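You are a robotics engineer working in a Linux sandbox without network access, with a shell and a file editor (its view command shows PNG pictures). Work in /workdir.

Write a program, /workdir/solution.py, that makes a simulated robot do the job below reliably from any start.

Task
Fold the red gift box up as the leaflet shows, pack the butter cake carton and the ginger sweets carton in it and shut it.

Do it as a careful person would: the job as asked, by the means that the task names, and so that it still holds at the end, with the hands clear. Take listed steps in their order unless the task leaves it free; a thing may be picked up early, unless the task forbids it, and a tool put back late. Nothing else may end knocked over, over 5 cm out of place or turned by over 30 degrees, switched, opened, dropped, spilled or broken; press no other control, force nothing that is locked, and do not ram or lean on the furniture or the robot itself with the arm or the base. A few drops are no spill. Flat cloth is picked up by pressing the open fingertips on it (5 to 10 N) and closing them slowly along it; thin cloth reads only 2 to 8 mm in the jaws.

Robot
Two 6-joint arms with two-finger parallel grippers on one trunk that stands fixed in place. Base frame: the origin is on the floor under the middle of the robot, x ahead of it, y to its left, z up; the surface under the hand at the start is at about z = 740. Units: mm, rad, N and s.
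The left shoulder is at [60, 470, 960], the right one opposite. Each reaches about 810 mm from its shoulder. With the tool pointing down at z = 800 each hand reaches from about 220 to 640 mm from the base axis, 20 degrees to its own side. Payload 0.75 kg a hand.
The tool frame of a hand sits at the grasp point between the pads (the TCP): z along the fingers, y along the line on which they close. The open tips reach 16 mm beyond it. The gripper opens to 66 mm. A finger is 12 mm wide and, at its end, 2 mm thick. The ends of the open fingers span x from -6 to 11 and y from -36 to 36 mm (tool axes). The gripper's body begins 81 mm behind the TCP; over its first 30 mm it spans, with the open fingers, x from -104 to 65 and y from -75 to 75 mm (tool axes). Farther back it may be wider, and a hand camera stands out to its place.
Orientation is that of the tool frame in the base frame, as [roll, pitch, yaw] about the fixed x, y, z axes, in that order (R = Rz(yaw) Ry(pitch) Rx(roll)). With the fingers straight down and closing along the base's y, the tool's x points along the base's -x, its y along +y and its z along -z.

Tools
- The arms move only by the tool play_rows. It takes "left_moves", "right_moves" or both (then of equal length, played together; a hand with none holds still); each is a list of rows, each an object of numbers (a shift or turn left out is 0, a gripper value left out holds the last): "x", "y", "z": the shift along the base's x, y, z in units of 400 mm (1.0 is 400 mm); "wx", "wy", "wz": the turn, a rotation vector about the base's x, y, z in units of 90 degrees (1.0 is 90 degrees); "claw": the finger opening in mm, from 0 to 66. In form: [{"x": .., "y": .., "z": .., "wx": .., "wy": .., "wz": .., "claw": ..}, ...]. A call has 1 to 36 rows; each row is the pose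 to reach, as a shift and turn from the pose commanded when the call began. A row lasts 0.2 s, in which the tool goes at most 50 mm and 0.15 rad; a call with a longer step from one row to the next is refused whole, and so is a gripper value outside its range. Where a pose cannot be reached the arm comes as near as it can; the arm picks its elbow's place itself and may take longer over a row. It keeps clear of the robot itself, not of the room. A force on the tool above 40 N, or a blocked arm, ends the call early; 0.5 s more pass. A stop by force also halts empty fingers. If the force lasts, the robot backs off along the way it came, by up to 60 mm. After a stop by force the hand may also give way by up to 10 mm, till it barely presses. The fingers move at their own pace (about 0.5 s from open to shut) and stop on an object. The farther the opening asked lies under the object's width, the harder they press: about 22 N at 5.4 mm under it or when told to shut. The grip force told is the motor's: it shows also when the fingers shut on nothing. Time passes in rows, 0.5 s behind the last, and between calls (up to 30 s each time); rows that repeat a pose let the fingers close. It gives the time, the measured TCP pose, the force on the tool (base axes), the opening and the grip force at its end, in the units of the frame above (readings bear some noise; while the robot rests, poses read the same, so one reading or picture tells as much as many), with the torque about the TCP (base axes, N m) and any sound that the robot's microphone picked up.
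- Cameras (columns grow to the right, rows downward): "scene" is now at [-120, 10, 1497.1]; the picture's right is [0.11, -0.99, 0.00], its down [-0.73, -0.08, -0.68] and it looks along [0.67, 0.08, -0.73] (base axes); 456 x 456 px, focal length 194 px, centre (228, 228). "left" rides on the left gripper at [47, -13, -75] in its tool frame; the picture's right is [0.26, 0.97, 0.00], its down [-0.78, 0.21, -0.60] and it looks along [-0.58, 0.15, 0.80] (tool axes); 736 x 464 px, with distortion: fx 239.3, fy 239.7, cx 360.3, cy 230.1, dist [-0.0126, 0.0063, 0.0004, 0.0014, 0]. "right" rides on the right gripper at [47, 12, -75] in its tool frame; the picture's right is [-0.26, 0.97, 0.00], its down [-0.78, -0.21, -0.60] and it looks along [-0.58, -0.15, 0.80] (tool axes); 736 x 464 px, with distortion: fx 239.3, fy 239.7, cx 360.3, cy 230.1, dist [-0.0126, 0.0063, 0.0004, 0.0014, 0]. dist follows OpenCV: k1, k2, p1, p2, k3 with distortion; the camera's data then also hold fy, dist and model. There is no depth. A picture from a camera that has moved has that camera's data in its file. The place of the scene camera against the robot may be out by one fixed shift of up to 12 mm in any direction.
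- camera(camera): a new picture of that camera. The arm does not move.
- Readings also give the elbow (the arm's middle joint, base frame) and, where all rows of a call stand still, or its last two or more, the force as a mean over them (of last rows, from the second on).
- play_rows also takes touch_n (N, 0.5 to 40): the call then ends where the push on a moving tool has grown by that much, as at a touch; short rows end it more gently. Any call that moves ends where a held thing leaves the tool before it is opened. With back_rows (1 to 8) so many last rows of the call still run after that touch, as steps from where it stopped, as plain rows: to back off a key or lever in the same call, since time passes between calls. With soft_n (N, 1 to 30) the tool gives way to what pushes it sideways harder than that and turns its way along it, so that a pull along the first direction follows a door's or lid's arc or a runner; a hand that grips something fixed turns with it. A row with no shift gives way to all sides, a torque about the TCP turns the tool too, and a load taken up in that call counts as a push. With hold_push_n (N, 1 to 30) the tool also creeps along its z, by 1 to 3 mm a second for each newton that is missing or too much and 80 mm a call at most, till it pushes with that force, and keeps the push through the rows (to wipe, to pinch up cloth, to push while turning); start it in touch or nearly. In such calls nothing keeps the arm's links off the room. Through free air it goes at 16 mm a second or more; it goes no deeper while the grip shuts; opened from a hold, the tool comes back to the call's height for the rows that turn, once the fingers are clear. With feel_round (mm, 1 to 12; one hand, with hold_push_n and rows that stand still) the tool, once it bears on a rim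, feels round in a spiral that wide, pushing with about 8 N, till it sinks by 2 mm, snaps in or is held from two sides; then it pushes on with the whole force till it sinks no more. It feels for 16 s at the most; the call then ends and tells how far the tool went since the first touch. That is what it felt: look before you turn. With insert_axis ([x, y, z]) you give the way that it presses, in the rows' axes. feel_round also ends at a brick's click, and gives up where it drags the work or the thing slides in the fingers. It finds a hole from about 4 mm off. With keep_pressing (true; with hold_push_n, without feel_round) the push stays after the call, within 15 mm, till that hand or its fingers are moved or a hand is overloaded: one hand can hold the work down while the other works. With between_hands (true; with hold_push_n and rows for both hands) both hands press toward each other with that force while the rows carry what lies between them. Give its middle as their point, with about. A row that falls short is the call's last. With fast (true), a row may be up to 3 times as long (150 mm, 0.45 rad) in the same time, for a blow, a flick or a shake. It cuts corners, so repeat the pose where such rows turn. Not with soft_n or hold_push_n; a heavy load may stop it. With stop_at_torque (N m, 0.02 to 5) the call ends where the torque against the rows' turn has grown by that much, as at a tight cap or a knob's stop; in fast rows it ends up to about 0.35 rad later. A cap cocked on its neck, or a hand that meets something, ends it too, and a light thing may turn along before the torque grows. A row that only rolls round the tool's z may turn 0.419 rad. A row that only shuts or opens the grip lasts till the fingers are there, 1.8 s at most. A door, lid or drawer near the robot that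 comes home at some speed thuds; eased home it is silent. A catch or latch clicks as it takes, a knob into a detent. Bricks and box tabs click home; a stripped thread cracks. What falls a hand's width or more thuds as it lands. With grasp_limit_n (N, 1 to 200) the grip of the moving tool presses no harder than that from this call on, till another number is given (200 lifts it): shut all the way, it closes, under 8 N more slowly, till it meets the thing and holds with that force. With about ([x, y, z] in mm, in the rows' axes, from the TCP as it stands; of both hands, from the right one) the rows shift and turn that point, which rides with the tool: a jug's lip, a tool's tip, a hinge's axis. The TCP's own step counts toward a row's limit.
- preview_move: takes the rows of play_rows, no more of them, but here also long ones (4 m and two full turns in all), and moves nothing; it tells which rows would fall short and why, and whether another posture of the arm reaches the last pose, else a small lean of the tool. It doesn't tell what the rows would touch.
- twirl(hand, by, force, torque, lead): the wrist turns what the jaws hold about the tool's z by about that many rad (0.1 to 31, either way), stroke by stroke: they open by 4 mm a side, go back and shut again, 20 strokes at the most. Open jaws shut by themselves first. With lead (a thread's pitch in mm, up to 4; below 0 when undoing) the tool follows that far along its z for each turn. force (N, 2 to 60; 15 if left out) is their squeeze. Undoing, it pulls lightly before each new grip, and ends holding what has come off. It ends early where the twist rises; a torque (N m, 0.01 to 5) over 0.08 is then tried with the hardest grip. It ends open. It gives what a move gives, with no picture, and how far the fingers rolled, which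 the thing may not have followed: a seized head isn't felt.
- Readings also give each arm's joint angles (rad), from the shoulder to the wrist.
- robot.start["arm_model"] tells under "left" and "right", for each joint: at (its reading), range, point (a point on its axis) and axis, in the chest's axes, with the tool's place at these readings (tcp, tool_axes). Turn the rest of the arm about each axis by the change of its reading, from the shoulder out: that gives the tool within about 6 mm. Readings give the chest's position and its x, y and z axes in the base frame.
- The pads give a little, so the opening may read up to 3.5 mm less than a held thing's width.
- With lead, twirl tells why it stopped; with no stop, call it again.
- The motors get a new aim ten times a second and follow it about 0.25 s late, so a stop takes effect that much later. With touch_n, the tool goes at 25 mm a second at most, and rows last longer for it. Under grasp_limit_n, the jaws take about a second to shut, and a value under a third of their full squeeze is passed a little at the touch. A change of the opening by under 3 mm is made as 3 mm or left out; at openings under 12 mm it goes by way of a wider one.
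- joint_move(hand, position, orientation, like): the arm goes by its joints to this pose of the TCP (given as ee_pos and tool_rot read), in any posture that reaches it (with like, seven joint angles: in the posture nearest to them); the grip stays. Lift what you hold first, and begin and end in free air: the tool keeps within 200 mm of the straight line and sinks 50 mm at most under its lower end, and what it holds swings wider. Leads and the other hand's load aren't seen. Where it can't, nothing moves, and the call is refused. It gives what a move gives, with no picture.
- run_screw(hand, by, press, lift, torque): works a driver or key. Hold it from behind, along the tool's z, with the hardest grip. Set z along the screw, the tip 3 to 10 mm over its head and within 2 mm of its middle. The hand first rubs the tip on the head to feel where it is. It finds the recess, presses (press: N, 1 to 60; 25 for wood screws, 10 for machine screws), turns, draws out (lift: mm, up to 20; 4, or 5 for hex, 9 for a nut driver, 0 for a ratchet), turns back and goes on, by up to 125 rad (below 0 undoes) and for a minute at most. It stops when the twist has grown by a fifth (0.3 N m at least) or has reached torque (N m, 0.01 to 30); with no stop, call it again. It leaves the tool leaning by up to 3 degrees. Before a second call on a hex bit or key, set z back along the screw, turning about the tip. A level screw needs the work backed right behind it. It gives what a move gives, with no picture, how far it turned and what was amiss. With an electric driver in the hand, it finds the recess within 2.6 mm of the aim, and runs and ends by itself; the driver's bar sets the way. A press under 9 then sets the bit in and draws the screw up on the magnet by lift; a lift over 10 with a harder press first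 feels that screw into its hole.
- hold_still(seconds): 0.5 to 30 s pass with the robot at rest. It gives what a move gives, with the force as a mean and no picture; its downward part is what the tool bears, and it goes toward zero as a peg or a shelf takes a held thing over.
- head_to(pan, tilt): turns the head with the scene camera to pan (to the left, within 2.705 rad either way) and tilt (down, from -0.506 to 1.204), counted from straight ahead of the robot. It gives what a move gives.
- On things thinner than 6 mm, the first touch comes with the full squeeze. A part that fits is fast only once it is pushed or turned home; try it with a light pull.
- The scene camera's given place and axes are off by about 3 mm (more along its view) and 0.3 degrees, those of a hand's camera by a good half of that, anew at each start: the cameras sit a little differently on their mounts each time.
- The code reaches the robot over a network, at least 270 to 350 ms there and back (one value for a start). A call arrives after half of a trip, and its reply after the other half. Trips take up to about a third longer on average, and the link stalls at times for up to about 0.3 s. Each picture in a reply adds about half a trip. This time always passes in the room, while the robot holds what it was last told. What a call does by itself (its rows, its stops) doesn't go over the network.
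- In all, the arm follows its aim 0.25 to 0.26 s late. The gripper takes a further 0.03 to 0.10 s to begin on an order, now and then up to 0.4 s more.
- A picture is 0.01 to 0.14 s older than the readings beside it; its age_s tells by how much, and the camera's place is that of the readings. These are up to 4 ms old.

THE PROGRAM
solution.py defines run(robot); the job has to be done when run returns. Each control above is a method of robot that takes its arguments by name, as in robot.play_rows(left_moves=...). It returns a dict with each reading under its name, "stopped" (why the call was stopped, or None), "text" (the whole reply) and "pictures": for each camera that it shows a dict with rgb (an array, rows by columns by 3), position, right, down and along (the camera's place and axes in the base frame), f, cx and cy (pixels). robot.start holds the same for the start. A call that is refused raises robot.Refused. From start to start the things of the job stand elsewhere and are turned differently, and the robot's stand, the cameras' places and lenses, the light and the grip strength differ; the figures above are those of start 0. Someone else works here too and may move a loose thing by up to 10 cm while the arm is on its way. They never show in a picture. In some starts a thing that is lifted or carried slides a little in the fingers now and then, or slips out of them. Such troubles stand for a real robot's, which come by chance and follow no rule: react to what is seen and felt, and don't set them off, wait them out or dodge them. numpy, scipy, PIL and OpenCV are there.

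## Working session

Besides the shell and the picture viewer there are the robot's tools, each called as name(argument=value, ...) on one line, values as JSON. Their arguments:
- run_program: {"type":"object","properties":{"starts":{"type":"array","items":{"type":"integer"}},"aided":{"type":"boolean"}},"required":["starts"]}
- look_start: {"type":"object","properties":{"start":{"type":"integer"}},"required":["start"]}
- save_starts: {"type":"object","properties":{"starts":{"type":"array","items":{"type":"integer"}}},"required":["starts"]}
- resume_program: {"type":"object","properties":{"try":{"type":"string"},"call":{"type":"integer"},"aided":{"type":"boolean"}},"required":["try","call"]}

Start 0 reads:
time: 0.0
left_ee_pos: [334.9, 115.0, 999.7]
left_tool_rot: [3.134, -0.007, 3.139]
left_contact_force: [0.7, 0.0, 0.2]
left_torque: [0.06, 0.0, 0.01]
left_gripper_width: 66.0
left_gripper_force: 0.0
left_joint angles: [0.911, 0.325, 0.0, 1.333, 0.0, 1.496, 0.908]
left_elbow: [153.1, 350.0, 1225.0]
right_ee_pos: [324.9, -141.0, 1031.8]
right_tool_rot: [-3.129, -0.007, 3.14]
right_contact_force: [-0.4, -0.2, 0.2]
right_torque: [-0.03, 0.01, 0.0]
right_gripper_width: 66.0
right_gripper_force: 0.2
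right_joint angles: [0.894, 0.225, 0.0, 1.37, -0.002, 1.56, 0.894]
right_elbow: [138.1, -372.1, 1239.2]
chest position: [-0.1, -0.1, 960.0]
chest axes: [[1.0, -0.0004, 0.0], [0.0004, 1.0, 0.0], [0.0, 0.0, 1.0]]
head pan, tilt: [0.113, 0.824]
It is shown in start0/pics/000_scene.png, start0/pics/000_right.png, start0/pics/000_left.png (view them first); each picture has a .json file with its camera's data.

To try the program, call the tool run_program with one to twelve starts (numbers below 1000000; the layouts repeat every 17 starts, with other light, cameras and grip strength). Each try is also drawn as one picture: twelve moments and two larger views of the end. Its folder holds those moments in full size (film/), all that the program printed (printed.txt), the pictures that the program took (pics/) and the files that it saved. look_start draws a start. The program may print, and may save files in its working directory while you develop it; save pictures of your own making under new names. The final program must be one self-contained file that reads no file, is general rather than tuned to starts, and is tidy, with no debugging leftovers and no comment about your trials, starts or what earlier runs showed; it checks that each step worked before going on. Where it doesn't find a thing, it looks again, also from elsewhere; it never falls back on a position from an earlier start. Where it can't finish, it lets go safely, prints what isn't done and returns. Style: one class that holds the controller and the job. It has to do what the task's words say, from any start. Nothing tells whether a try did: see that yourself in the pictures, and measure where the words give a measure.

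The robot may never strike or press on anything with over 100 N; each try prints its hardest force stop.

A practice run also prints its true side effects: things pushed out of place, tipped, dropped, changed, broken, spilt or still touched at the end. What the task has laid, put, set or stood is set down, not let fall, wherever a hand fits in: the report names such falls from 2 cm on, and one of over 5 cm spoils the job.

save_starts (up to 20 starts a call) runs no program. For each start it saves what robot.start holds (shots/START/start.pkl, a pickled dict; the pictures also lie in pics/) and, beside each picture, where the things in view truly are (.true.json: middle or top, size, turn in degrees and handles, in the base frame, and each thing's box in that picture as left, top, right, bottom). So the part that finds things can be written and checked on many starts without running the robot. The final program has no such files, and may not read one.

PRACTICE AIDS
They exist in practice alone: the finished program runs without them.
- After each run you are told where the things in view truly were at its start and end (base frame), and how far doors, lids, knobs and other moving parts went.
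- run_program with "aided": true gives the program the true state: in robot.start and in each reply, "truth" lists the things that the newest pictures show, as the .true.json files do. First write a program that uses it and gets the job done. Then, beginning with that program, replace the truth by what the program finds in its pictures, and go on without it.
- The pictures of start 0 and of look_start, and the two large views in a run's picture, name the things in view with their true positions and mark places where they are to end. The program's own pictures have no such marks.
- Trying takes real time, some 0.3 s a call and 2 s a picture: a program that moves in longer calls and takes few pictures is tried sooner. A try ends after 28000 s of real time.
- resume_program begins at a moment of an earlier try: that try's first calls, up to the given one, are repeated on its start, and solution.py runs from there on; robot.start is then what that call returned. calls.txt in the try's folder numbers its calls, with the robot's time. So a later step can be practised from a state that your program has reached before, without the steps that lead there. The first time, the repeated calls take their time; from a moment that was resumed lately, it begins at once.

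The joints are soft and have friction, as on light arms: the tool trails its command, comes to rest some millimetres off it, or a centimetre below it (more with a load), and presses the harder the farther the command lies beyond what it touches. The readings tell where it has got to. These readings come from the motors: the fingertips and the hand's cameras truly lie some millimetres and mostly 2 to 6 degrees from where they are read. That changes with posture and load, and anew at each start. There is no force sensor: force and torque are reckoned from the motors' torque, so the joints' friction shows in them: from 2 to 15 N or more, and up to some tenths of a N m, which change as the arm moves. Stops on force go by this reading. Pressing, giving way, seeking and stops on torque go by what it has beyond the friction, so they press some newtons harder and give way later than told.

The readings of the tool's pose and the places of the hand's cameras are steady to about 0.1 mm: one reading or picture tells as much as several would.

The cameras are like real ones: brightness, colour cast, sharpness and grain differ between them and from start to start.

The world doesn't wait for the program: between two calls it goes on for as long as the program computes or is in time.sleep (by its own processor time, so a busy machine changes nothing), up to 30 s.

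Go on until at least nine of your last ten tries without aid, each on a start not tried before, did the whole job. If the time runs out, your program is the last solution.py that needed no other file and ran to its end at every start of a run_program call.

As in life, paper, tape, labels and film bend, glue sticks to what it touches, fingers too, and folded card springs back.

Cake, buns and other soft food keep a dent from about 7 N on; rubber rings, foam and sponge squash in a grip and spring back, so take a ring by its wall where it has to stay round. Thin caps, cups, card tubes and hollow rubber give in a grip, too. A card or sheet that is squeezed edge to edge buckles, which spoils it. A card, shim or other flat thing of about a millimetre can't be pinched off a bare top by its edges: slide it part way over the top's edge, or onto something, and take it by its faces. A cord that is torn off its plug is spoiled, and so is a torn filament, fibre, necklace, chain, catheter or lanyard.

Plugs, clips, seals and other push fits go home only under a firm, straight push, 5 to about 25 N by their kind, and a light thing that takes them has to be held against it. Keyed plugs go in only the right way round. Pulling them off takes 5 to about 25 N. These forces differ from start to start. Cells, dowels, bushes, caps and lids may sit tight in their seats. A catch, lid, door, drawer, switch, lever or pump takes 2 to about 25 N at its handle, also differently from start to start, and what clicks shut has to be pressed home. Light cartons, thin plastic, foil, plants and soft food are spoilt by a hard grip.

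```bash
cd /workdir; ls -laR . | head -50; cat start0/pics/*.json; nproc; free -g; python3 -c "import cv2, numpy, scipy; print(cv2.__version__, numpy.__version__, scipy.__version__)"
```

```text
.:
total 16
drwxr-xr-x  4 agent agent 4096 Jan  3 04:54 .
drwxr-xr-x 22 root  root  4096 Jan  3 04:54 ..
drwxr-xr-x  2 agent agent 4096 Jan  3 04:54 pics
drwxr-xr-x  3 agent agent 4096 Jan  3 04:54 start0

./pics:
total 8
drwxr-xr-x 2 agent agent 4096 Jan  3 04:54 .
drwxr-xr-x 4 agent agent 4096 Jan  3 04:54 ..

./start0:
total 12
drwxr-xr-x 3 agent agent 4096 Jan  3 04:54 .
drwxr-xr-x 4 agent agent 4096 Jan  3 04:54 ..
drwxr-xr-x 2 agent agent 4096 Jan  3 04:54 pics

./start0/pics:
total 1284
drwxr-xr-x 2 agent agent   4096 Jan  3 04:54 .
drwxr-xr-x 3 agent agent   4096 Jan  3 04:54 ..
-rw-r--r-- 1 agent agent    274 Jan  1  1970 000_left.json
-rw-r--r-- 1 agent agent 479859 Jan  1  1970 000_left.png
-rw-r--r-- 1 agent agent    276 Jan  1  1970 000_right.json
-rw-r--r-- 1 agent agent 527717 Jan  1  1970 000_right.png
-rw-r--r-- 1 agent agent    196 Jan  1  1970 000_scene.json
-rw-r--r-- 1 agent agent 278557 Jan  1  1970 000_scene.png
{"position": [288.9, 102.7, 1075.1], "right": [-0.2517, 0.9678, 0.0088], "down": [0.7805, 0.1977, 0.5931], "along": [0.5722, 0.1562, -0.8051], "f": 239.3, "cx": 360.3, "cy": 230.1, "fy": 239.7, "dist": [-0.0126, 0.0063, 0.0004, 0.0014, 0], "model": "radial", "age_s": 0.033}{"position": [277.5, -129.0, 1108.3], "right": [0.2575, 0.9661, -0.0144], "down": [0.7795, -0.1989, 0.594], "along": [0.5711, -0.1642, -0.8043], "f": 239.3, "cx": 360.3, "cy": 230.1, "fy": 239.7, "dist": [-0.0126, 0.0063, 0.0004, 0.0014, 0], "model": "radial", "age_s": 0.048}{"position": [-120.0, 10.0, 1497.1], "right": [0.1129, -0.9936, 0.0], "down": [-0.7296, -0.0829, -0.6789],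 "along": [0.6745, 0.0767, -0.7343], "f": 194.3, "cx": 228.0, "cy": 228.0, "age_s": 0.021}2
               total        used        free      shared  buff/cache   available
Mem:               3           0           3           0           0           3
Swap:              0           0           0
4.12.0 2.3.5 1.16.1
```

View /workdir/start0/pics/000_scene.png

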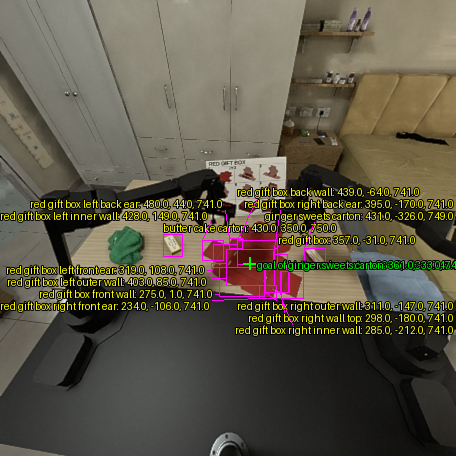

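View /workdir/start0/pics/000_right.png

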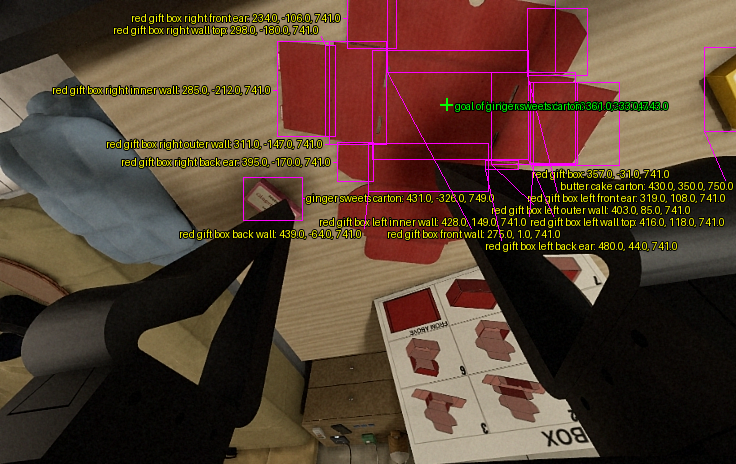

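View /workdir/start0/pics/000_left.png

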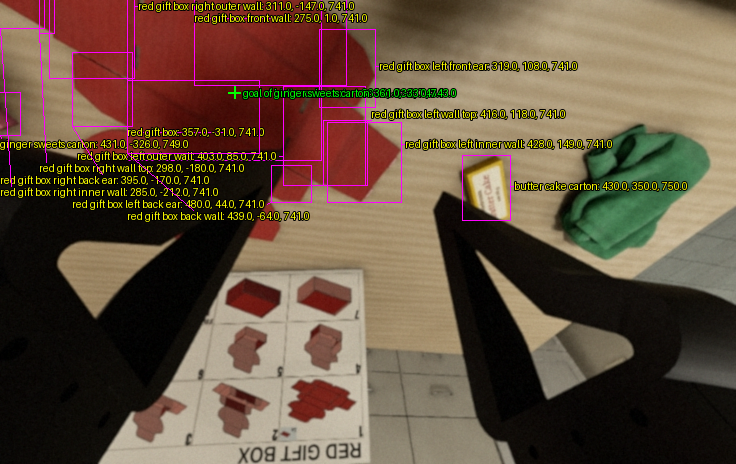

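save_starts(starts=[0,1,2,3,4,5,6,7,8,9,10,11,12,13,14,15,16])

```text
shots/0: start.pkl, pics/000_scene.true.json, pics/000_right.true.json, pics/000_left.true.json
shots/1: start.pkl, pics/000_scene.true.json, pics/000_right.true.json, pics/000_left.true.json
shots/2: start.pkl, pics/000_scene.true.json, pics/000_right.true.json, pics/000_left.true.json
shots/3: start.pkl, pics/000_scene.true.json, pics/000_right.true.json, pics/000_left.true.json
shots/4: start.pkl, pics/000_scene.true.json, pics/000_right.true.json, pics/000_left.true.json
shots/5: start.pkl, pics/000_scene.true.json, pics/000_right.true.json, pics/000_left.true.json
shots/6: start.pkl, pics/000_scene.true.json, pics/000_right.true.json, pics/000_left.true.json
shots/7: start.pkl, pics/000_scene.true.json, pics/000_right.true.json, pics/000_left.true.json
shots/8: start.pkl, pics/000_scene.true.json, pics/000_right.true.json, pics/000_left.true.json
shots/9: start.pkl, pics/000_scene.true.json, pics/000_right.true.json, pics/000_left.true.json
shots/10: start.pkl, pics/000_scene.true.json, pics/000_right.true.json, pics/000_left.true.json
shots/11: start.pkl, pics/000_scene.true.json, pics/000_right.true.json, pics/000_left.true.json
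shots/12: start.pkl, pics/000_scene.true.json, pics/000_right.true.json, pics/000_left.true.json
shots/13: start.pkl, pics/000_scene.true.json, pics/000_right.true.json, pics/000_left.true.json
shots/14: start.pkl, pics/000_scene.true.json, pics/000_right.true.json, pics/000_left.true.json
shots/15: start.pkl, pics/000_scene.true.json, pics/000_right.true.json, pics/000_left.true.json
shots/16: start.pkl, pics/000_scene.true.json, pics/000_right.true.json, pics/000_left.true.json
```

look_start(start=0)

```text
time: 0.0
left_ee_pos: [334.9, 115.0, 999.7]
left_tool_rot: [3.134, -0.007, 3.139]
left_contact_force: [0.7, 0.0, 0.2]
left_torque: [0.06, 0.0, 0.01]
left_gripper_width: 66.0
left_gripper_force: 0.0
left_joint angles: [0.911, 0.325, 0.0, 1.333, 0.0, 1.496, 0.908]
left_elbow: [153.1, 350.0, 1225.0]
right_ee_pos: [324.9, -141.0, 1031.8]
right_tool_rot: [-3.129, -0.007, 3.14]
right_contact_force: [-0.4, -0.2, 0.2]
right_torque: [-0.03, 0.01, 0.0]
right_gripper_width: 66.0
right_gripper_force: 0.2
right_joint angles: [0.894, 0.225, 0.0, 1.37, -0.002, 1.56, 0.894]
right_elbow: [138.1, -372.1, 1239.2]
chest position: [-0.1, -0.1, 960.0]
chest axes: [[1.0, -0.0004, 0.0], [0.0004, 1.0, 0.0], [0.0, 0.0, 1.0]]
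head pan, tilt: [0.113, 0.824]
pictures: runs/002_start0/pics/000_scene.png, runs/002_start0/pics/000_right.png, runs/002_start0/pics/000_left.png
```

```bash
cd /workdir; ls shots/0 shots/0/pics; cat shots/0/pics/000_scene.true.json; echo; python3 -c "
import pickle
d=pickle.load(open('shots/0/start.pkl','rb'))
for k,v in d.items():
    if k=='pictures':
        for c,p in v.items(): print(c,{a:(b if a!='rgb' else b.shape) for a,b in p.items()})
    else: print(k,':',v)
"
```

```text
shots/0:
pics
start.pkl

shots/0/pics:
000_left.json
000_left.png
000_left.true.json
000_right.json
000_right.png
000_right.true.json
000_scene.json
000_scene.png
000_scene.true.json
{"time_s": 0.0, "things": [{"name": "red gift box", "centre": [357.0, -31.0, 741.0], "size": [186.0, 113.0, 3.0], "yaw": -112.0, "tilt": 0, "foot_top_z": [740.0, 743.0], "box": [226, 249, 274, 285]}, {"name": "butter cake carton", "centre": [430.0, 350.0, 750.0], "size": [110.0, 48.0, 20.0], "yaw": -140.0, "tilt": 0, "foot_top_z": [740.0, 760.0], "box": [163, 234, 182, 256]}, {"name": "red gift box inside", "top": [361.0, -33.0, 743.0], "size": [142.0, 86.0], "yaw": -112.0}, {"name": "ginger sweets carton", "centre": [431.0, -326.0, 749.0], "size": [85.0, 48.0, 18.0], "yaw": 28.0, "tilt": 0, "foot_top_z": [740.0, 758.0], "box": [304, 248, 325, 267]}, {"name": "red gift box left front ear", "centre": [319.0, 108.0, 741.0], "handles": [[329.0, 124.0, 741.0]], "moves": "turns", "axis": [0.93, -0.37, 0.0], "pivot": [307.0, 85.0, 741.0], "now": -0.0, "shut_open": [90.0, 0.0], "box": [211, 263, 226, 278]}, {"name": "red gift box left outer wall", "centre": [403.0, 85.0, 741.0], "moves": "turns", "axis": [0.93, -0.37, 0.0], "pivot": [391.0, 56.0, 741.0], "now": -0.0, "shut_open": [90.0, 0.0], "box": [213, 244, 237,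 267]}, {"name": "red gift box left wall top", "centre": [416.0, 118.0, 741.0], "moves": "turns", "axis": [0.93, -0.37, 0.0], "pivot": [414.0, 114.0, 741.0], "now": 0.0, "shut_open": [90.0, 0.0]}, {"name": "red gift box left inner wall", "centre": [428.0, 149.0, 741.0], "handles": [[437.0, 171.0, 741.0]], "moves": "turns", "axis": [0.93, -0.37, 0.0], "pivot": [417.0, 121.0, 741.0], "now": 0.0, "shut_open": [90.0, 0.0], "box": [202, 240, 223, 260]}, {"name": "red gift box front wall", "centre": [275.0, 1.0, 741.0], "moves": "turns", "axis": [0.37, 0.93, 0.0], "pivot": [304.0, -10.0, 741.0], "now": 0.0, "shut_open": [90.0, 0.0], "box": [219, 267, 264, 296]}, {"name": "red gift box right outer wall", "centre": [311.0, -147.0, 741.0], "moves": "turns", "axis": [-0.93, 0.37, 0.0], "pivot": [322.0, -118.0, 741.0], "now": -0.0, "shut_open": [90.0, 0.0], "box": [265, 264, 288, 292]}, {"name": "red gift box right wall top", "centre": [298.0, -180.0, 741.0], "moves": "turns", "axis": [-0.93, 0.37, 0.0], "pivot": [299.0, -176.0, 741.0], "now": 0.0, "shut_open": [90.0, 0.0], "box": [280, 271, 289, 292]}, {"name": "red gift box right back ear", "centre": [395.0, -170.0, 741.0], "handles": [[384.0, -187.0, 741.0]], "moves": "turns", "axis": [-0.93, 0.37, 0.0], "pivot": [406.0, -147.0, 741.0], "now": 0.0, "shut_open": [90.0, 0.0], "box": [273, 254, 287, 268]}, {"name": "red gift box right inner wall", "centre": [285.0, -212.0, 741.0], "handles": [[277.0, -233.0, 741.0]], "moves": "turns", "axis": [-0.93, 0.37, 0.0], "pivot": [297.0, -183.0, 741.0], "now": 0.0, "shut_open": [90.0, 0.0], "box": [281, 271, 303, 298]}, {"name": "red gift box left back ear", "centre": [480.0, 44.0, 741.0], "handles": [[483.0, 63.0, 741.0]], "moves": "turns", "axis": [0.93, -0.37, 0.0], "pivot": [473.0, 20.0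, 741.0], "now": 0.0, "shut_open": [90.0, 0.0], "box": [229, 238, 242, 248]}, {"name": "red gift box right front ear", "centre": [234.0, -106.0, 741.0], "handles": [[230.0, -126.0, 741.0]], "moves": "turns", "axis": [-0.93, 0.37, 0.0], "pivot": [241.0, -82.0, 741.0], "now": -0.0, "shut_open": [90.0, 0.0], "box": [259, 285, 276, 298]}, {"name": "red gift box back wall", "centre": [439.0, -64.0, 741.0], "moves": "turns", "axis": [-0.37, -0.93, 0.0], "pivot": [409.0, -52.0, 741.0], "now": -0.0, "shut_open": [90.0, 0.0], "box": [237, 240, 277, 264]}]}
stopped : None
text : time: 0.0
left_ee_pos: [334.9, 115.0, 999.7]
left_tool_rot: [3.134, -0.007, 3.139]
left_contact_force: [0.7, 0.0, 0.2]
left_torque: [0.06, 0.0, 0.01]
left_gripper_width: 66.0
left_gripper_force: 0.0
left_joint angles: [0.911, 0.325, 0.0, 1.333, 0.0, 1.496, 0.908]
left_elbow: [153.1, 350.0, 1225.0]
right_ee_pos: [324.9, -141.0, 1031.8]
right_tool_rot: [-3.129, -0.007, 3.14]
right_contact_force: [-0.4, -0.2, 0.2]
right_torque: [-0.03, 0.01, 0.0]
right_gripper_width: 66.0
right_gripper_force: 0.2
right_joint angles: [0.894, 0.225, 0.0, 1.37, -0.002, 1.56, 0.894]
right_elbow: [138.1, -372.1, 1239.2]
chest position: [-0.1, -0.1, 960.0]
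chest axes: [[1.0, -0.0004, 0.0], [0.0004, 1.0, 0.0], [0.0, 0.0, 1.0]]
head pan, tilt: [0.113, 0.824]
time : 0.0
left_ee_pos : [334.9, 115.0, 999.7]
left_tool_rot : [3.134, -0.007, 3.139]
left_contact_force : [0.7, 0.0, 0.2]
left_torque : [0.06, 0.0, 0.01]
left_gripper_width : 66.0
left_gripper_force : 0.0
left_joint angles : [0.911, 0.325, 0.0, 1.333, 0.0, 1.496, 0.908]
left_elbow : [153.1, 350.0, 1225.0]
right_ee_pos : [324.9, -141.0, 1031.8]
right_tool_rot : [-3.129, -0.007, 3.14]
right_contact_force : [-0.4, -0.2, 0.2]
right_torque : [-0.03, 0.01, 0.0]
right_gripper_width : 66.0
right_gripper_force : 0.2
right_joint angles : [0.894, 0.225, 0.0, 1.37, -0.002, 1.56, 0.894]
right_elbow : [138.1, -372.1, 1239.2]
chest position : [-0.1, -0.1, 960.0]
chest axes : [[1.0, -0.0004, 0.0], [0.0004, 1.0, 0.0], [0.0, 0.0, 1.0]]
head pan, tilt : [0.113, 0.824]
scene {'position': array([-120. ,   10. , 1497.1]), 'right': array([ 0.1129, -0.9936,  0.    ]), 'down': array([-0.7296, -0.0829, -0.6789]), 'along': array([ 0.6745,  0.0767, -0.7343]), 'f': 194.3, 'cx': 228.0, 'cy': 228.0, 'age_s': 0.021, 'rgb': (456, 456, 3)}
right {'position': array([ 277.5, -129. , 1108.3]), 'right': array([ 0.2575,  0.9661, -0.0144]), 'down': array([ 0.7795, -0.1989,  0.594 ]), 'along': array([ 0.5711, -0.1642, -0.8043]), 'f': 239.3, 'cx': 360.3, 'cy': 230.1, 'fy': 239.7, 'dist': array([-0.0126,  0.0063,  0.0004,  0.0014,  0.    ]), 'model': 'radial', 'age_s': 0.048, 'rgb': (464, 736, 3)}
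left {'position': array([ 288.9,  102.7, 1075.1]), 'right': array([-0.2517,  0.9678,  0.0088]), 'down': array([0.7805, 0.1977, 0.5931]), 'along': array([ 0.5722,  0.1562, -0.8051]), 'f': 239.3, 'cx': 360.3, 'cy': 230.1, 'fy': 239.7, 'dist': array([-0.0126,  0.0063,  0.0004,  0.0014,  0.    ]), 'model': 'radial', 'age_s': 0.033, 'rgb': (464, 736, 3)}
arm_model : {'left': {'at': [0.91159, 0.32446, 0.0, 1.33256, 0.00035, 1.49592, 0.90757], 'range': [[-3.05433, 3.05433], [-1.81514, 1.22173], [0.0, 0.0], [0.03491, 3.10669], [-3.05433, 3.05433], [-1.8326, 2.19911], [-3.05433, 3.05433]], 'point': [[60.0, 470.0, -48.0], [60.0, 470.0, 0.0], [60.0, 470.0, 0.0], [153.2, 349.8, 265.4], [275.2, 192.2, 248.1], [336.2, 113.5, 239.5], [335.4, 114.4, 134.7]], 'axis': [[0.0, 0.0, -1.0], [0.7905, 0.6124, 0.0], [0.0, 0.0, 0.0], [0.7905, 0.6124, 0.0], [-0.6102, 0.7876, 0.0862], [0.7905, 0.6125, -0.0003], [0.0072, -0.0088, 0.9999]], 'slides': [False, False, False, False, False, False, False], 'tcp': [334.8, 115.3, 39.8], 'tool_axes': [[-1.0, 0.0032, 0.0064], [0.0033, 1.0, 0.0088], [-0.0064, 0.0088, -0.9999]]}, 'right': {'at': [0.89413, 0.22602, 0.0, 1.36939, -0.00157, 1.5598, 0.89396], 'range': [[-3.05433, 3.05433], [-1.81514, 1.22173], [0.0, 0.0], [0.03491, 3.10669], [-3.05433, 3.05433], [-1.8326, 2.19911], [-3.05433, 3.05433]], 'point': [[60.0, -470.0, -48.1], [60.0, -470.0, 0.0], [60.0, -470.0, 0.0], [138.4, -372.3, 279.0], [263.7, -216.5, 274.1], [326.3, -138.5, 271.7], [325.5, -139.7, 166.9]], 'axis': [[0.0, 0.0, 1.0], [-0.7796, 0.6263, 0.0], [0.0, 0.0, 0.0], [-0.7796, 0.6263, 0.0], [0.6261, 0.7794, -0.0245], [-0.7796, 0.6262, -0.0016], [-0.0072, -0.0116, -0.9999]], 'slides': [False, False, False, False, False, False, False], 'tcp': [324.9, -140.8, 71.9], 'tool_axes': [[-1.0, 0.0006, 0.0064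], [0.0006, 0.9999, -0.0116], [-0.0064, -0.0116, -0.9999]]}}
```

```bash
cd /workdir; python3 -c "
import json
for s in range(17):
    d=json.load(open(f'shots/{s}/pics/000_scene.true.json'))
    print(s)
    for t in d['things']:
        if 'moves' not in t: print('   ',{k:v for k,v in t.items() if k not in('box',)})
    print('   ',[t['name'].replace('red gift box','') for t in d['things'] if 'moves' in t])
"
python3 -c "
from PIL import Image
ims=[Image.open(f'shots/{s}/pics/000_scene.png').crop((80,130,400,340)).resize((480,315),Image.LANCZOS) for s in range(17)]
W=Image.new('RGB',(480*4,315*5))
for i,im in enumerate(ims): W.paste(im,((i%4)*480,(i//4)*315))
W.save('/tmp/all.png')
"
```

```text
0
    {'name': 'red gift box', 'centre': [357.0, -31.0, 741.0], 'size': [186.0, 113.0, 3.0], 'yaw': -112.0, 'tilt': 0, 'foot_top_z': [740.0, 743.0]}
    {'name': 'butter cake carton', 'centre': [430.0, 350.0, 750.0], 'size': [110.0, 48.0, 20.0], 'yaw': -140.0, 'tilt': 0, 'foot_top_z': [740.0, 760.0]}
    {'name': 'red gift box inside', 'top': [361.0, -33.0, 743.0], 'size': [142.0, 86.0], 'yaw': -112.0}
    {'name': 'ginger sweets carton', 'centre': [431.0, -326.0, 749.0], 'size': [85.0, 48.0, 18.0], 'yaw': 28.0, 'tilt': 0, 'foot_top_z': [740.0, 758.0]}
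    [' left front ear', ' left outer wall', ' left wall top', ' left inner wall', ' front wall', ' right outer wall', ' right wall top', ' right back ear', ' right inner wall', ' left back ear', ' right front ear', ' back wall']
1
    {'name': 'red gift box', 'centre': [352.0, 19.0, 741.0], 'size': [186.0, 113.0, 3.0], 'yaw': -60.0, 'tilt': 0, 'foot_top_z': [740.0, 743.0]}
    {'name': 'butter cake carton', 'centre': [434.0, 337.0, 750.0], 'size': [110.0, 48.0, 20.0], 'yaw': -26.0, 'tilt': 0, 'foot_top_z': [740.0, 760.0]}
    {'name': 'red gift box inside', 'top': [355.0, 21.0, 743.0], 'size': [142.0, 86.0], 'yaw': -60.0}
    {'name': 'ginger sweets carton', 'centre': [429.0, -320.0, 749.0], 'size': [85.0, 48.0, 18.0], 'yaw': 123.0, 'tilt': 0, 'foot_top_z': [740.0, 758.0]}
    [' right front ear', ' right outer wall', ' right wall top', ' front wall', ' right inner wall', ' left outer wall', ' left back ear', ' left wall top', ' left inner wall', ' right back ear', ' back wall', ' left front ear']
2
    {'name': 'red gift box', 'centre': [328.0, -98.0, 741.0], 'size': [186.0, 113.0, 3.0], 'yaw': -78.0, 'tilt': 0, 'foot_top_z': [740.0, 743.0]}
    {'name': 'butter cake carton', 'centre': [383.0, 240.0, 750.0], 'size': [110.0, 48.0, 20.0], 'yaw': -178.0, 'tilt': 0, 'foot_top_z': [740.0, 760.0]}
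    {'name': 'red gift box inside', 'top': [332.0, -97.0, 743.0], 'size': [142.0, 86.0], 'yaw': -78.0}
    {'name': 'ginger sweets carton', 'centre': [348.0, -381.0, 749.0], 'size': [85.0, 48.0, 18.0], 'yaw': 39.0, 'tilt': 0, 'foot_top_z': [740.0, 758.0]}
    [' left back ear', ' left wall top', ' left outer wall', ' left inner wall', ' right inner wall', ' left lid wing', ' right wall top', ' left front ear', ' back wall', ' right outer wall', ' right back ear', ' lid']
3
    {'name': 'red gift box', 'centre': [325.0, 187.0, 741.0], 'size': [186.0, 113.0, 3.0], 'yaw': -97.0, 'tilt': 0, 'foot_top_z': [740.0, 743.0]}
    {'name': 'butter cake carton', 'centre': [429.0, 436.0, 750.0], 'size': [110.0, 48.0, 20.0], 'yaw': -25.0, 'tilt': 0, 'foot_top_z': [740.0, 760.0]}
    {'name': 'red gift box inside', 'top': [329.0, 186.0, 743.0], 'size': [142.0, 86.0], 'yaw': -97.0}
    {'name': 'ginger sweets carton', 'centre': [364.0, -265.0, 749.0], 'size': [85.0, 48.0, 18.0], 'yaw': -22.0, 'tilt': 0, 'foot_top_z': [740.0, 758.0]}
    [' right inner wall', ' right wall top', ' right outer wall', ' right front ear', ' right back ear', ' left outer wall', ' left wall top', ' left inner wall', ' left front ear', ' left back ear', ' right lid wing', ' front wall']
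4
    {'name': 'red gift box', 'centre': [332.0, -28.0, 741.0], 'size': [186.0, 113.0, 3.0], 'yaw': -121.0, 'tilt': 0, 'foot_top_z': [740.0, 743.0]}
    {'name': 'butter cake carton', 'centre': [431.0, 266.0, 750.0], 'size': [110.0, 48.0, 20.0], 'yaw': -5.0, 'tilt': 0, 'foot_top_z': [740.0, 760.0]}
    {'name': 'red gift box inside', 'top': [335.0, -30.0, 743.0], 'size': [142.0, 86.0], 'yaw': -121.0}
    {'name': 'ginger sweets carton', 'centre': [438.0, -301.0, 749.0], 'size': [85.0, 48.0, 18.0], 'yaw': -106.0, 'tilt': 0, 'foot_top_z': [740.0, 758.0]}
    [' left front ear', ' left outer wall', ' left wall top', ' left inner wall', ' right back ear', ' right lid wing', ' front wall', ' left back ear', ' right wall top', ' right outer wall', ' right inner wall', ' back wall']
5
    {'name': 'red gift box', 'centre': [288.0, -14.0, 741.0], 'size': [186.0, 113.0, 3.0], 'yaw': -106.0, 'tilt': 0, 'foot_top_z': [740.0, 743.0]}
    {'name': 'butter cake carton', 'centre': [342.0, 309.0, 750.0], 'size': [110.0, 48.0, 20.0], 'yaw': 174.0, 'tilt': 0, 'foot_top_z': [740.0, 760.0]}
    {'name': 'red gift box inside', 'top': [292.0, -15.0, 743.0], 'size': [142.0, 86.0], 'yaw': -106.0}
    {'name': 'ginger sweets carton', 'centre': [324.0, -329.0, 749.0], 'size': [85.0, 48.0, 18.0], 'yaw': 7.0, 'tilt': 0, 'foot_top_z': [740.0, 758.0]}
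    [' right back ear', ' right outer wall', ' right wall top', ' left wall top', ' left inner wall', ' left outer wall', ' right lid wing', ' back wall', ' right inner wall', ' left front ear', ' left back ear', ' lid']
6
    {'name': 'red gift box', 'centre': [350.0, 44.0, 741.0], 'size': [186.0, 113.0, 3.0], 'yaw': -107.0, 'tilt': 0, 'foot_top_z': [740.0, 743.0]}
    {'name': 'butter cake carton', 'centre': [395.0, 365.0, 750.0], 'size': [110.0, 48.0, 20.0], 'yaw': 6.0, 'tilt': 0, 'foot_top_z': [740.0, 760.0]}
    {'name': 'red gift box inside', 'top': [354.0, 43.0, 743.0], 'size': [142.0, 86.0], 'yaw': -107.0}
    {'name': 'ginger sweets carton', 'centre': [413.0, -289.0, 749.0], 'size': [85.0, 48.0, 18.0], 'yaw': -33.0, 'tilt': 0, 'foot_top_z': [740.0, 758.0]}
    [' right back ear', ' left inner wall', ' left wall top', ' right lid wing', ' right outer wall', ' right wall top', ' left front ear', ' left outer wall', ' right inner wall', ' back wall', ' lid', ' left back ear']
7
    {'name': 'red gift box', 'centre': [339.0, 1.0, 741.0], 'size': [186.0, 113.0, 3.0], 'yaw': -92.0, 'tilt': 0, 'foot_top_z': [740.0, 743.0]}
    {'name': 'butter cake carton', 'centre': [371.0, 411.0, 750.0], 'size': [110.0, 48.0, 20.0], 'yaw': -48.0, 'tilt': 0, 'foot_top_z': [740.0, 760.0]}
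    {'name': 'red gift box inside', 'top': [343.0, 1.0, 743.0], 'size': [142.0, 86.0], 'yaw': -92.0}
    {'name': 'ginger sweets carton', 'centre': [403.0, -257.0, 749.0], 'size': [85.0, 48.0, 18.0], 'yaw': -180.0, 'tilt': 0, 'foot_top_z': [740.0, 758.0]}
    [' right outer wall', ' right wall top', ' right back ear', ' right front ear', ' right inner wall', ' back wall', ' front wall', ' left outer wall', ' left wall top', ' left inner wall', ' left front ear', ' right lid wing']
8
    {'name': 'red gift box', 'centre': [386.0, -148.0, 741.0], 'size': [186.0, 113.0, 3.0], 'yaw': -121.0, 'tilt': 0, 'foot_top_z': [740.0, 743.0]}
    {'name': 'butter cake carton', 'centre': [440.0, 222.0, 750.0], 'size': [110.0, 48.0, 20.0], 'yaw': -87.0, 'tilt': 0, 'foot_top_z': [740.0, 760.0]}
    {'name': 'red gift box inside', 'top': [390.0, -150.0, 743.0], 'size': [142.0, 86.0], 'yaw': -121.0}
    {'name': 'ginger sweets carton', 'centre': [439.0, -461.0, 749.0], 'size': [85.0, 48.0, 18.0], 'yaw': 50.0, 'tilt': 0, 'foot_top_z': [740.0, 758.0]}
    [' right back ear', ' right wall top', ' right inner wall', ' right outer wall', ' left front ear', ' front wall', ' right lid wing', ' right front ear', ' left outer wall', ' back wall', ' left wall top', ' left inner wall']
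9
    {'name': 'red gift box', 'centre': [332.0, 75.0, 741.0], 'size': [186.0, 113.0, 3.0], 'yaw': -63.0, 'tilt': 0, 'foot_top_z': [740.0, 743.0]}
    {'name': 'butter cake carton', 'centre': [365.0, 372.0, 750.0], 'size': [110.0, 48.0, 20.0], 'yaw': -27.0, 'tilt': 0, 'foot_top_z': [740.0, 760.0]}
    {'name': 'red gift box inside', 'top': [336.0, 76.0, 743.0], 'size': [142.0, 86.0], 'yaw': -63.0}
    {'name': 'ginger sweets carton', 'centre': [412.0, -259.0, 749.0], 'size': [85.0, 48.0, 18.0], 'yaw': 118.0, 'tilt': 0, 'foot_top_z': [740.0, 758.0]}
    [' right front ear', ' left lid wing', ' right wall top', ' left back ear', ' right inner wall', ' right outer wall', ' left inner wall', ' left wall top', ' left outer wall', ' right back ear', ' front wall', ' lid']
10
    {'name': 'red gift box', 'centre': [341.0, 92.0, 741.0], 'size': [186.0, 113.0, 3.0], 'yaw': -59.0, 'tilt': 0, 'foot_top_z': [740.0, 743.0]}
    {'name': 'butter cake carton', 'centre': [382.0, 403.0, 750.0], 'size': [110.0, 48.0, 20.0], 'yaw': -149.0, 'tilt': 0, 'foot_top_z': [740.0, 760.0]}
    {'name': 'red gift box inside', 'top': [345.0, 94.0, 743.0], 'size': [142.0, 86.0], 'yaw': -59.0}
    {'name': 'ginger sweets carton', 'centre': [348.0, -205.0, 749.0], 'size': [85.0, 48.0, 18.0], 'yaw': 47.0, 'tilt': 0, 'foot_top_z': [740.0, 758.0]}
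    [' right front ear', ' right outer wall', ' right wall top', ' right inner wall', ' front wall', ' right back ear', ' back wall', ' left back ear', ' left lid wing', ' left front ear', ' left wall top', ' left outer wall']
11
    {'name': 'red gift box', 'centre': [329.0, 129.0, 741.0], 'size': [186.0, 113.0, 3.0], 'yaw': -79.0, 'tilt': 0, 'foot_top_z': [740.0, 743.0]}
    {'name': 'butter cake carton', 'centre': [376.0, 364.0, 750.0], 'size': [110.0, 48.0, 20.0], 'yaw': -45.0, 'tilt': 0, 'foot_top_z': [740.0, 760.0]}
    {'name': 'red gift box inside', 'top': [333.0, 130.0, 743.0], 'size': [142.0, 86.0], 'yaw': -79.0}
    {'name': 'ginger sweets carton', 'centre': [375.0, -202.0, 749.0], 'size': [85.0, 48.0, 18.0], 'yaw': 49.0, 'tilt': 0, 'foot_top_z': [740.0, 758.0]}
    [' right front ear', ' right outer wall', ' right wall top', ' left back ear', ' right inner wall', ' left lid wing', ' left outer wall', ' left wall top', ' front wall', ' left inner wall', ' back wall', ' right back ear']
12
    {'name': 'red gift box', 'centre': [302.0, 42.0, 741.0], 'size': [186.0, 113.0, 3.0], 'yaw': -99.0, 'tilt': 0, 'foot_top_z': [740.0, 743.0]}
    {'name': 'butter cake carton', 'centre': [320.0, 367.0, 750.0], 'size': [110.0, 48.0, 20.0], 'yaw': 47.0, 'tilt': 0, 'foot_top_z': [740.0, 760.0]}
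    {'name': 'red gift box inside', 'top': [306.0, 41.0, 743.0], 'size': [142.0, 86.0], 'yaw': -99.0}
    {'name': 'ginger sweets carton', 'centre': [351.0, -249.0, 749.0], 'size': [85.0, 48.0, 18.0], 'yaw': -1.0, 'tilt': 0, 'foot_top_z': [740.0, 758.0]}
    [' right back ear', ' right outer wall', ' right wall top', ' right inner wall', ' right lid wing', ' back wall', ' left inner wall', ' left wall top', ' left outer wall', ' left back ear', ' lid', ' front wall']
13
    {'name': 'red gift box', 'centre': [343.0, -113.0, 741.0], 'size': [186.0, 113.0, 3.0], 'yaw': -90.0, 'tilt': 0, 'foot_top_z': [740.0, 743.0]}
    {'name': 'butter cake carton', 'centre': [332.0, 299.0, 750.0], 'size': [110.0, 48.0, 20.0], 'yaw': 35.0, 'tilt': 0, 'foot_top_z': [740.0, 760.0]}
    {'name': 'red gift box inside', 'top': [347.0, -113.0, 743.0], 'size': [142.0, 86.0], 'yaw': -90.0}
    {'name': 'ginger sweets carton', 'centre': [343.0, -403.0, 749.0], 'size': [85.0, 48.0, 18.0], 'yaw': 156.0, 'tilt': 0, 'foot_top_z': [740.0, 758.0]}
    [' left front ear', ' left wall top', ' left inner wall', ' left outer wall', ' right inner wall', ' right wall top', ' right back ear', ' right outer wall', ' left back ear', ' front wall', ' right lid wing', ' right front ear']
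14
    {'name': 'red gift box', 'centre': [326.0, -22.0, 741.0], 'size': [186.0, 113.0, 3.0], 'yaw': -64.0, 'tilt': 0, 'foot_top_z': [740.0, 743.0]}
    {'name': 'butter cake carton', 'centre': [391.0, 305.0, 750.0], 'size': [110.0, 48.0, 20.0], 'yaw': 162.0, 'tilt': 0, 'foot_top_z': [740.0, 760.0]}
    {'name': 'red gift box inside', 'top': [329.0, -20.0, 743.0], 'size': [142.0, 86.0], 'yaw': -64.0}
    {'name': 'ginger sweets carton', 'centre': [339.0, -379.0, 749.0], 'size': [85.0, 48.0, 18.0], 'yaw': 154.0, 'tilt': 0, 'foot_top_z': [740.0, 758.0]}
    [' left back ear', ' left outer wall', ' left wall top', ' left inner wall', ' left lid wing', ' back wall', ' left front ear', ' lid', ' front wall', ' tuck flap', ' right back ear', ' right front ear']
15
    {'name': 'red gift box', 'centre': [379.0, -38.0, 741.0], 'size': [186.0, 113.0, 3.0], 'yaw': -114.0, 'tilt': 0, 'foot_top_z': [740.0, 743.0]}
    {'name': 'butter cake carton', 'centre': [383.0, 286.0, 750.0], 'size': [110.0, 48.0, 20.0], 'yaw': 1.0, 'tilt': 0, 'foot_top_z': [740.0, 760.0]}
    {'name': 'red gift box inside', 'top': [383.0, -40.0, 743.0], 'size': [142.0, 86.0], 'yaw': -114.0}
    {'name': 'ginger sweets carton', 'centre': [417.0, -279.0, 749.0], 'size': [85.0, 48.0, 18.0], 'yaw': 87.0, 'tilt': 0, 'foot_top_z': [740.0, 758.0]}
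    [' left front ear', ' left inner wall', ' left wall top', ' left outer wall', ' right back ear', ' right wall top', ' right outer wall', ' right inner wall', ' left back ear', ' front wall', ' right lid wing', ' right front ear']
16
    {'name': 'red gift box', 'centre': [428.0, -146.0, 741.0], 'size': [186.0, 113.0, 3.0], 'yaw': -126.0, 'tilt': 0, 'foot_top_z': [740.0, 743.0]}
    {'name': 'butter cake carton', 'centre': [467.0, 191.0, 750.0], 'size': [110.0, 48.0, 20.0], 'yaw': -68.0, 'tilt': 0, 'foot_top_z': [740.0, 760.0]}
    {'name': 'red gift box inside', 'top': [431.0, -148.0, 743.0], 'size': [142.0, 86.0], 'yaw': -126.0}
    {'name': 'ginger sweets carton', 'centre': [487.0, -438.0, 749.0], 'size': [85.0, 48.0, 18.0], 'yaw': -63.0, 'tilt': 0, 'foot_top_z': [740.0, 758.0]}
    [' right outer wall', ' right wall top', ' right front ear', ' right inner wall', ' right back ear', ' front wall', ' left front ear', ' back wall', ' right lid wing', ' left outer wall', ' lid', ' left wall top']
```

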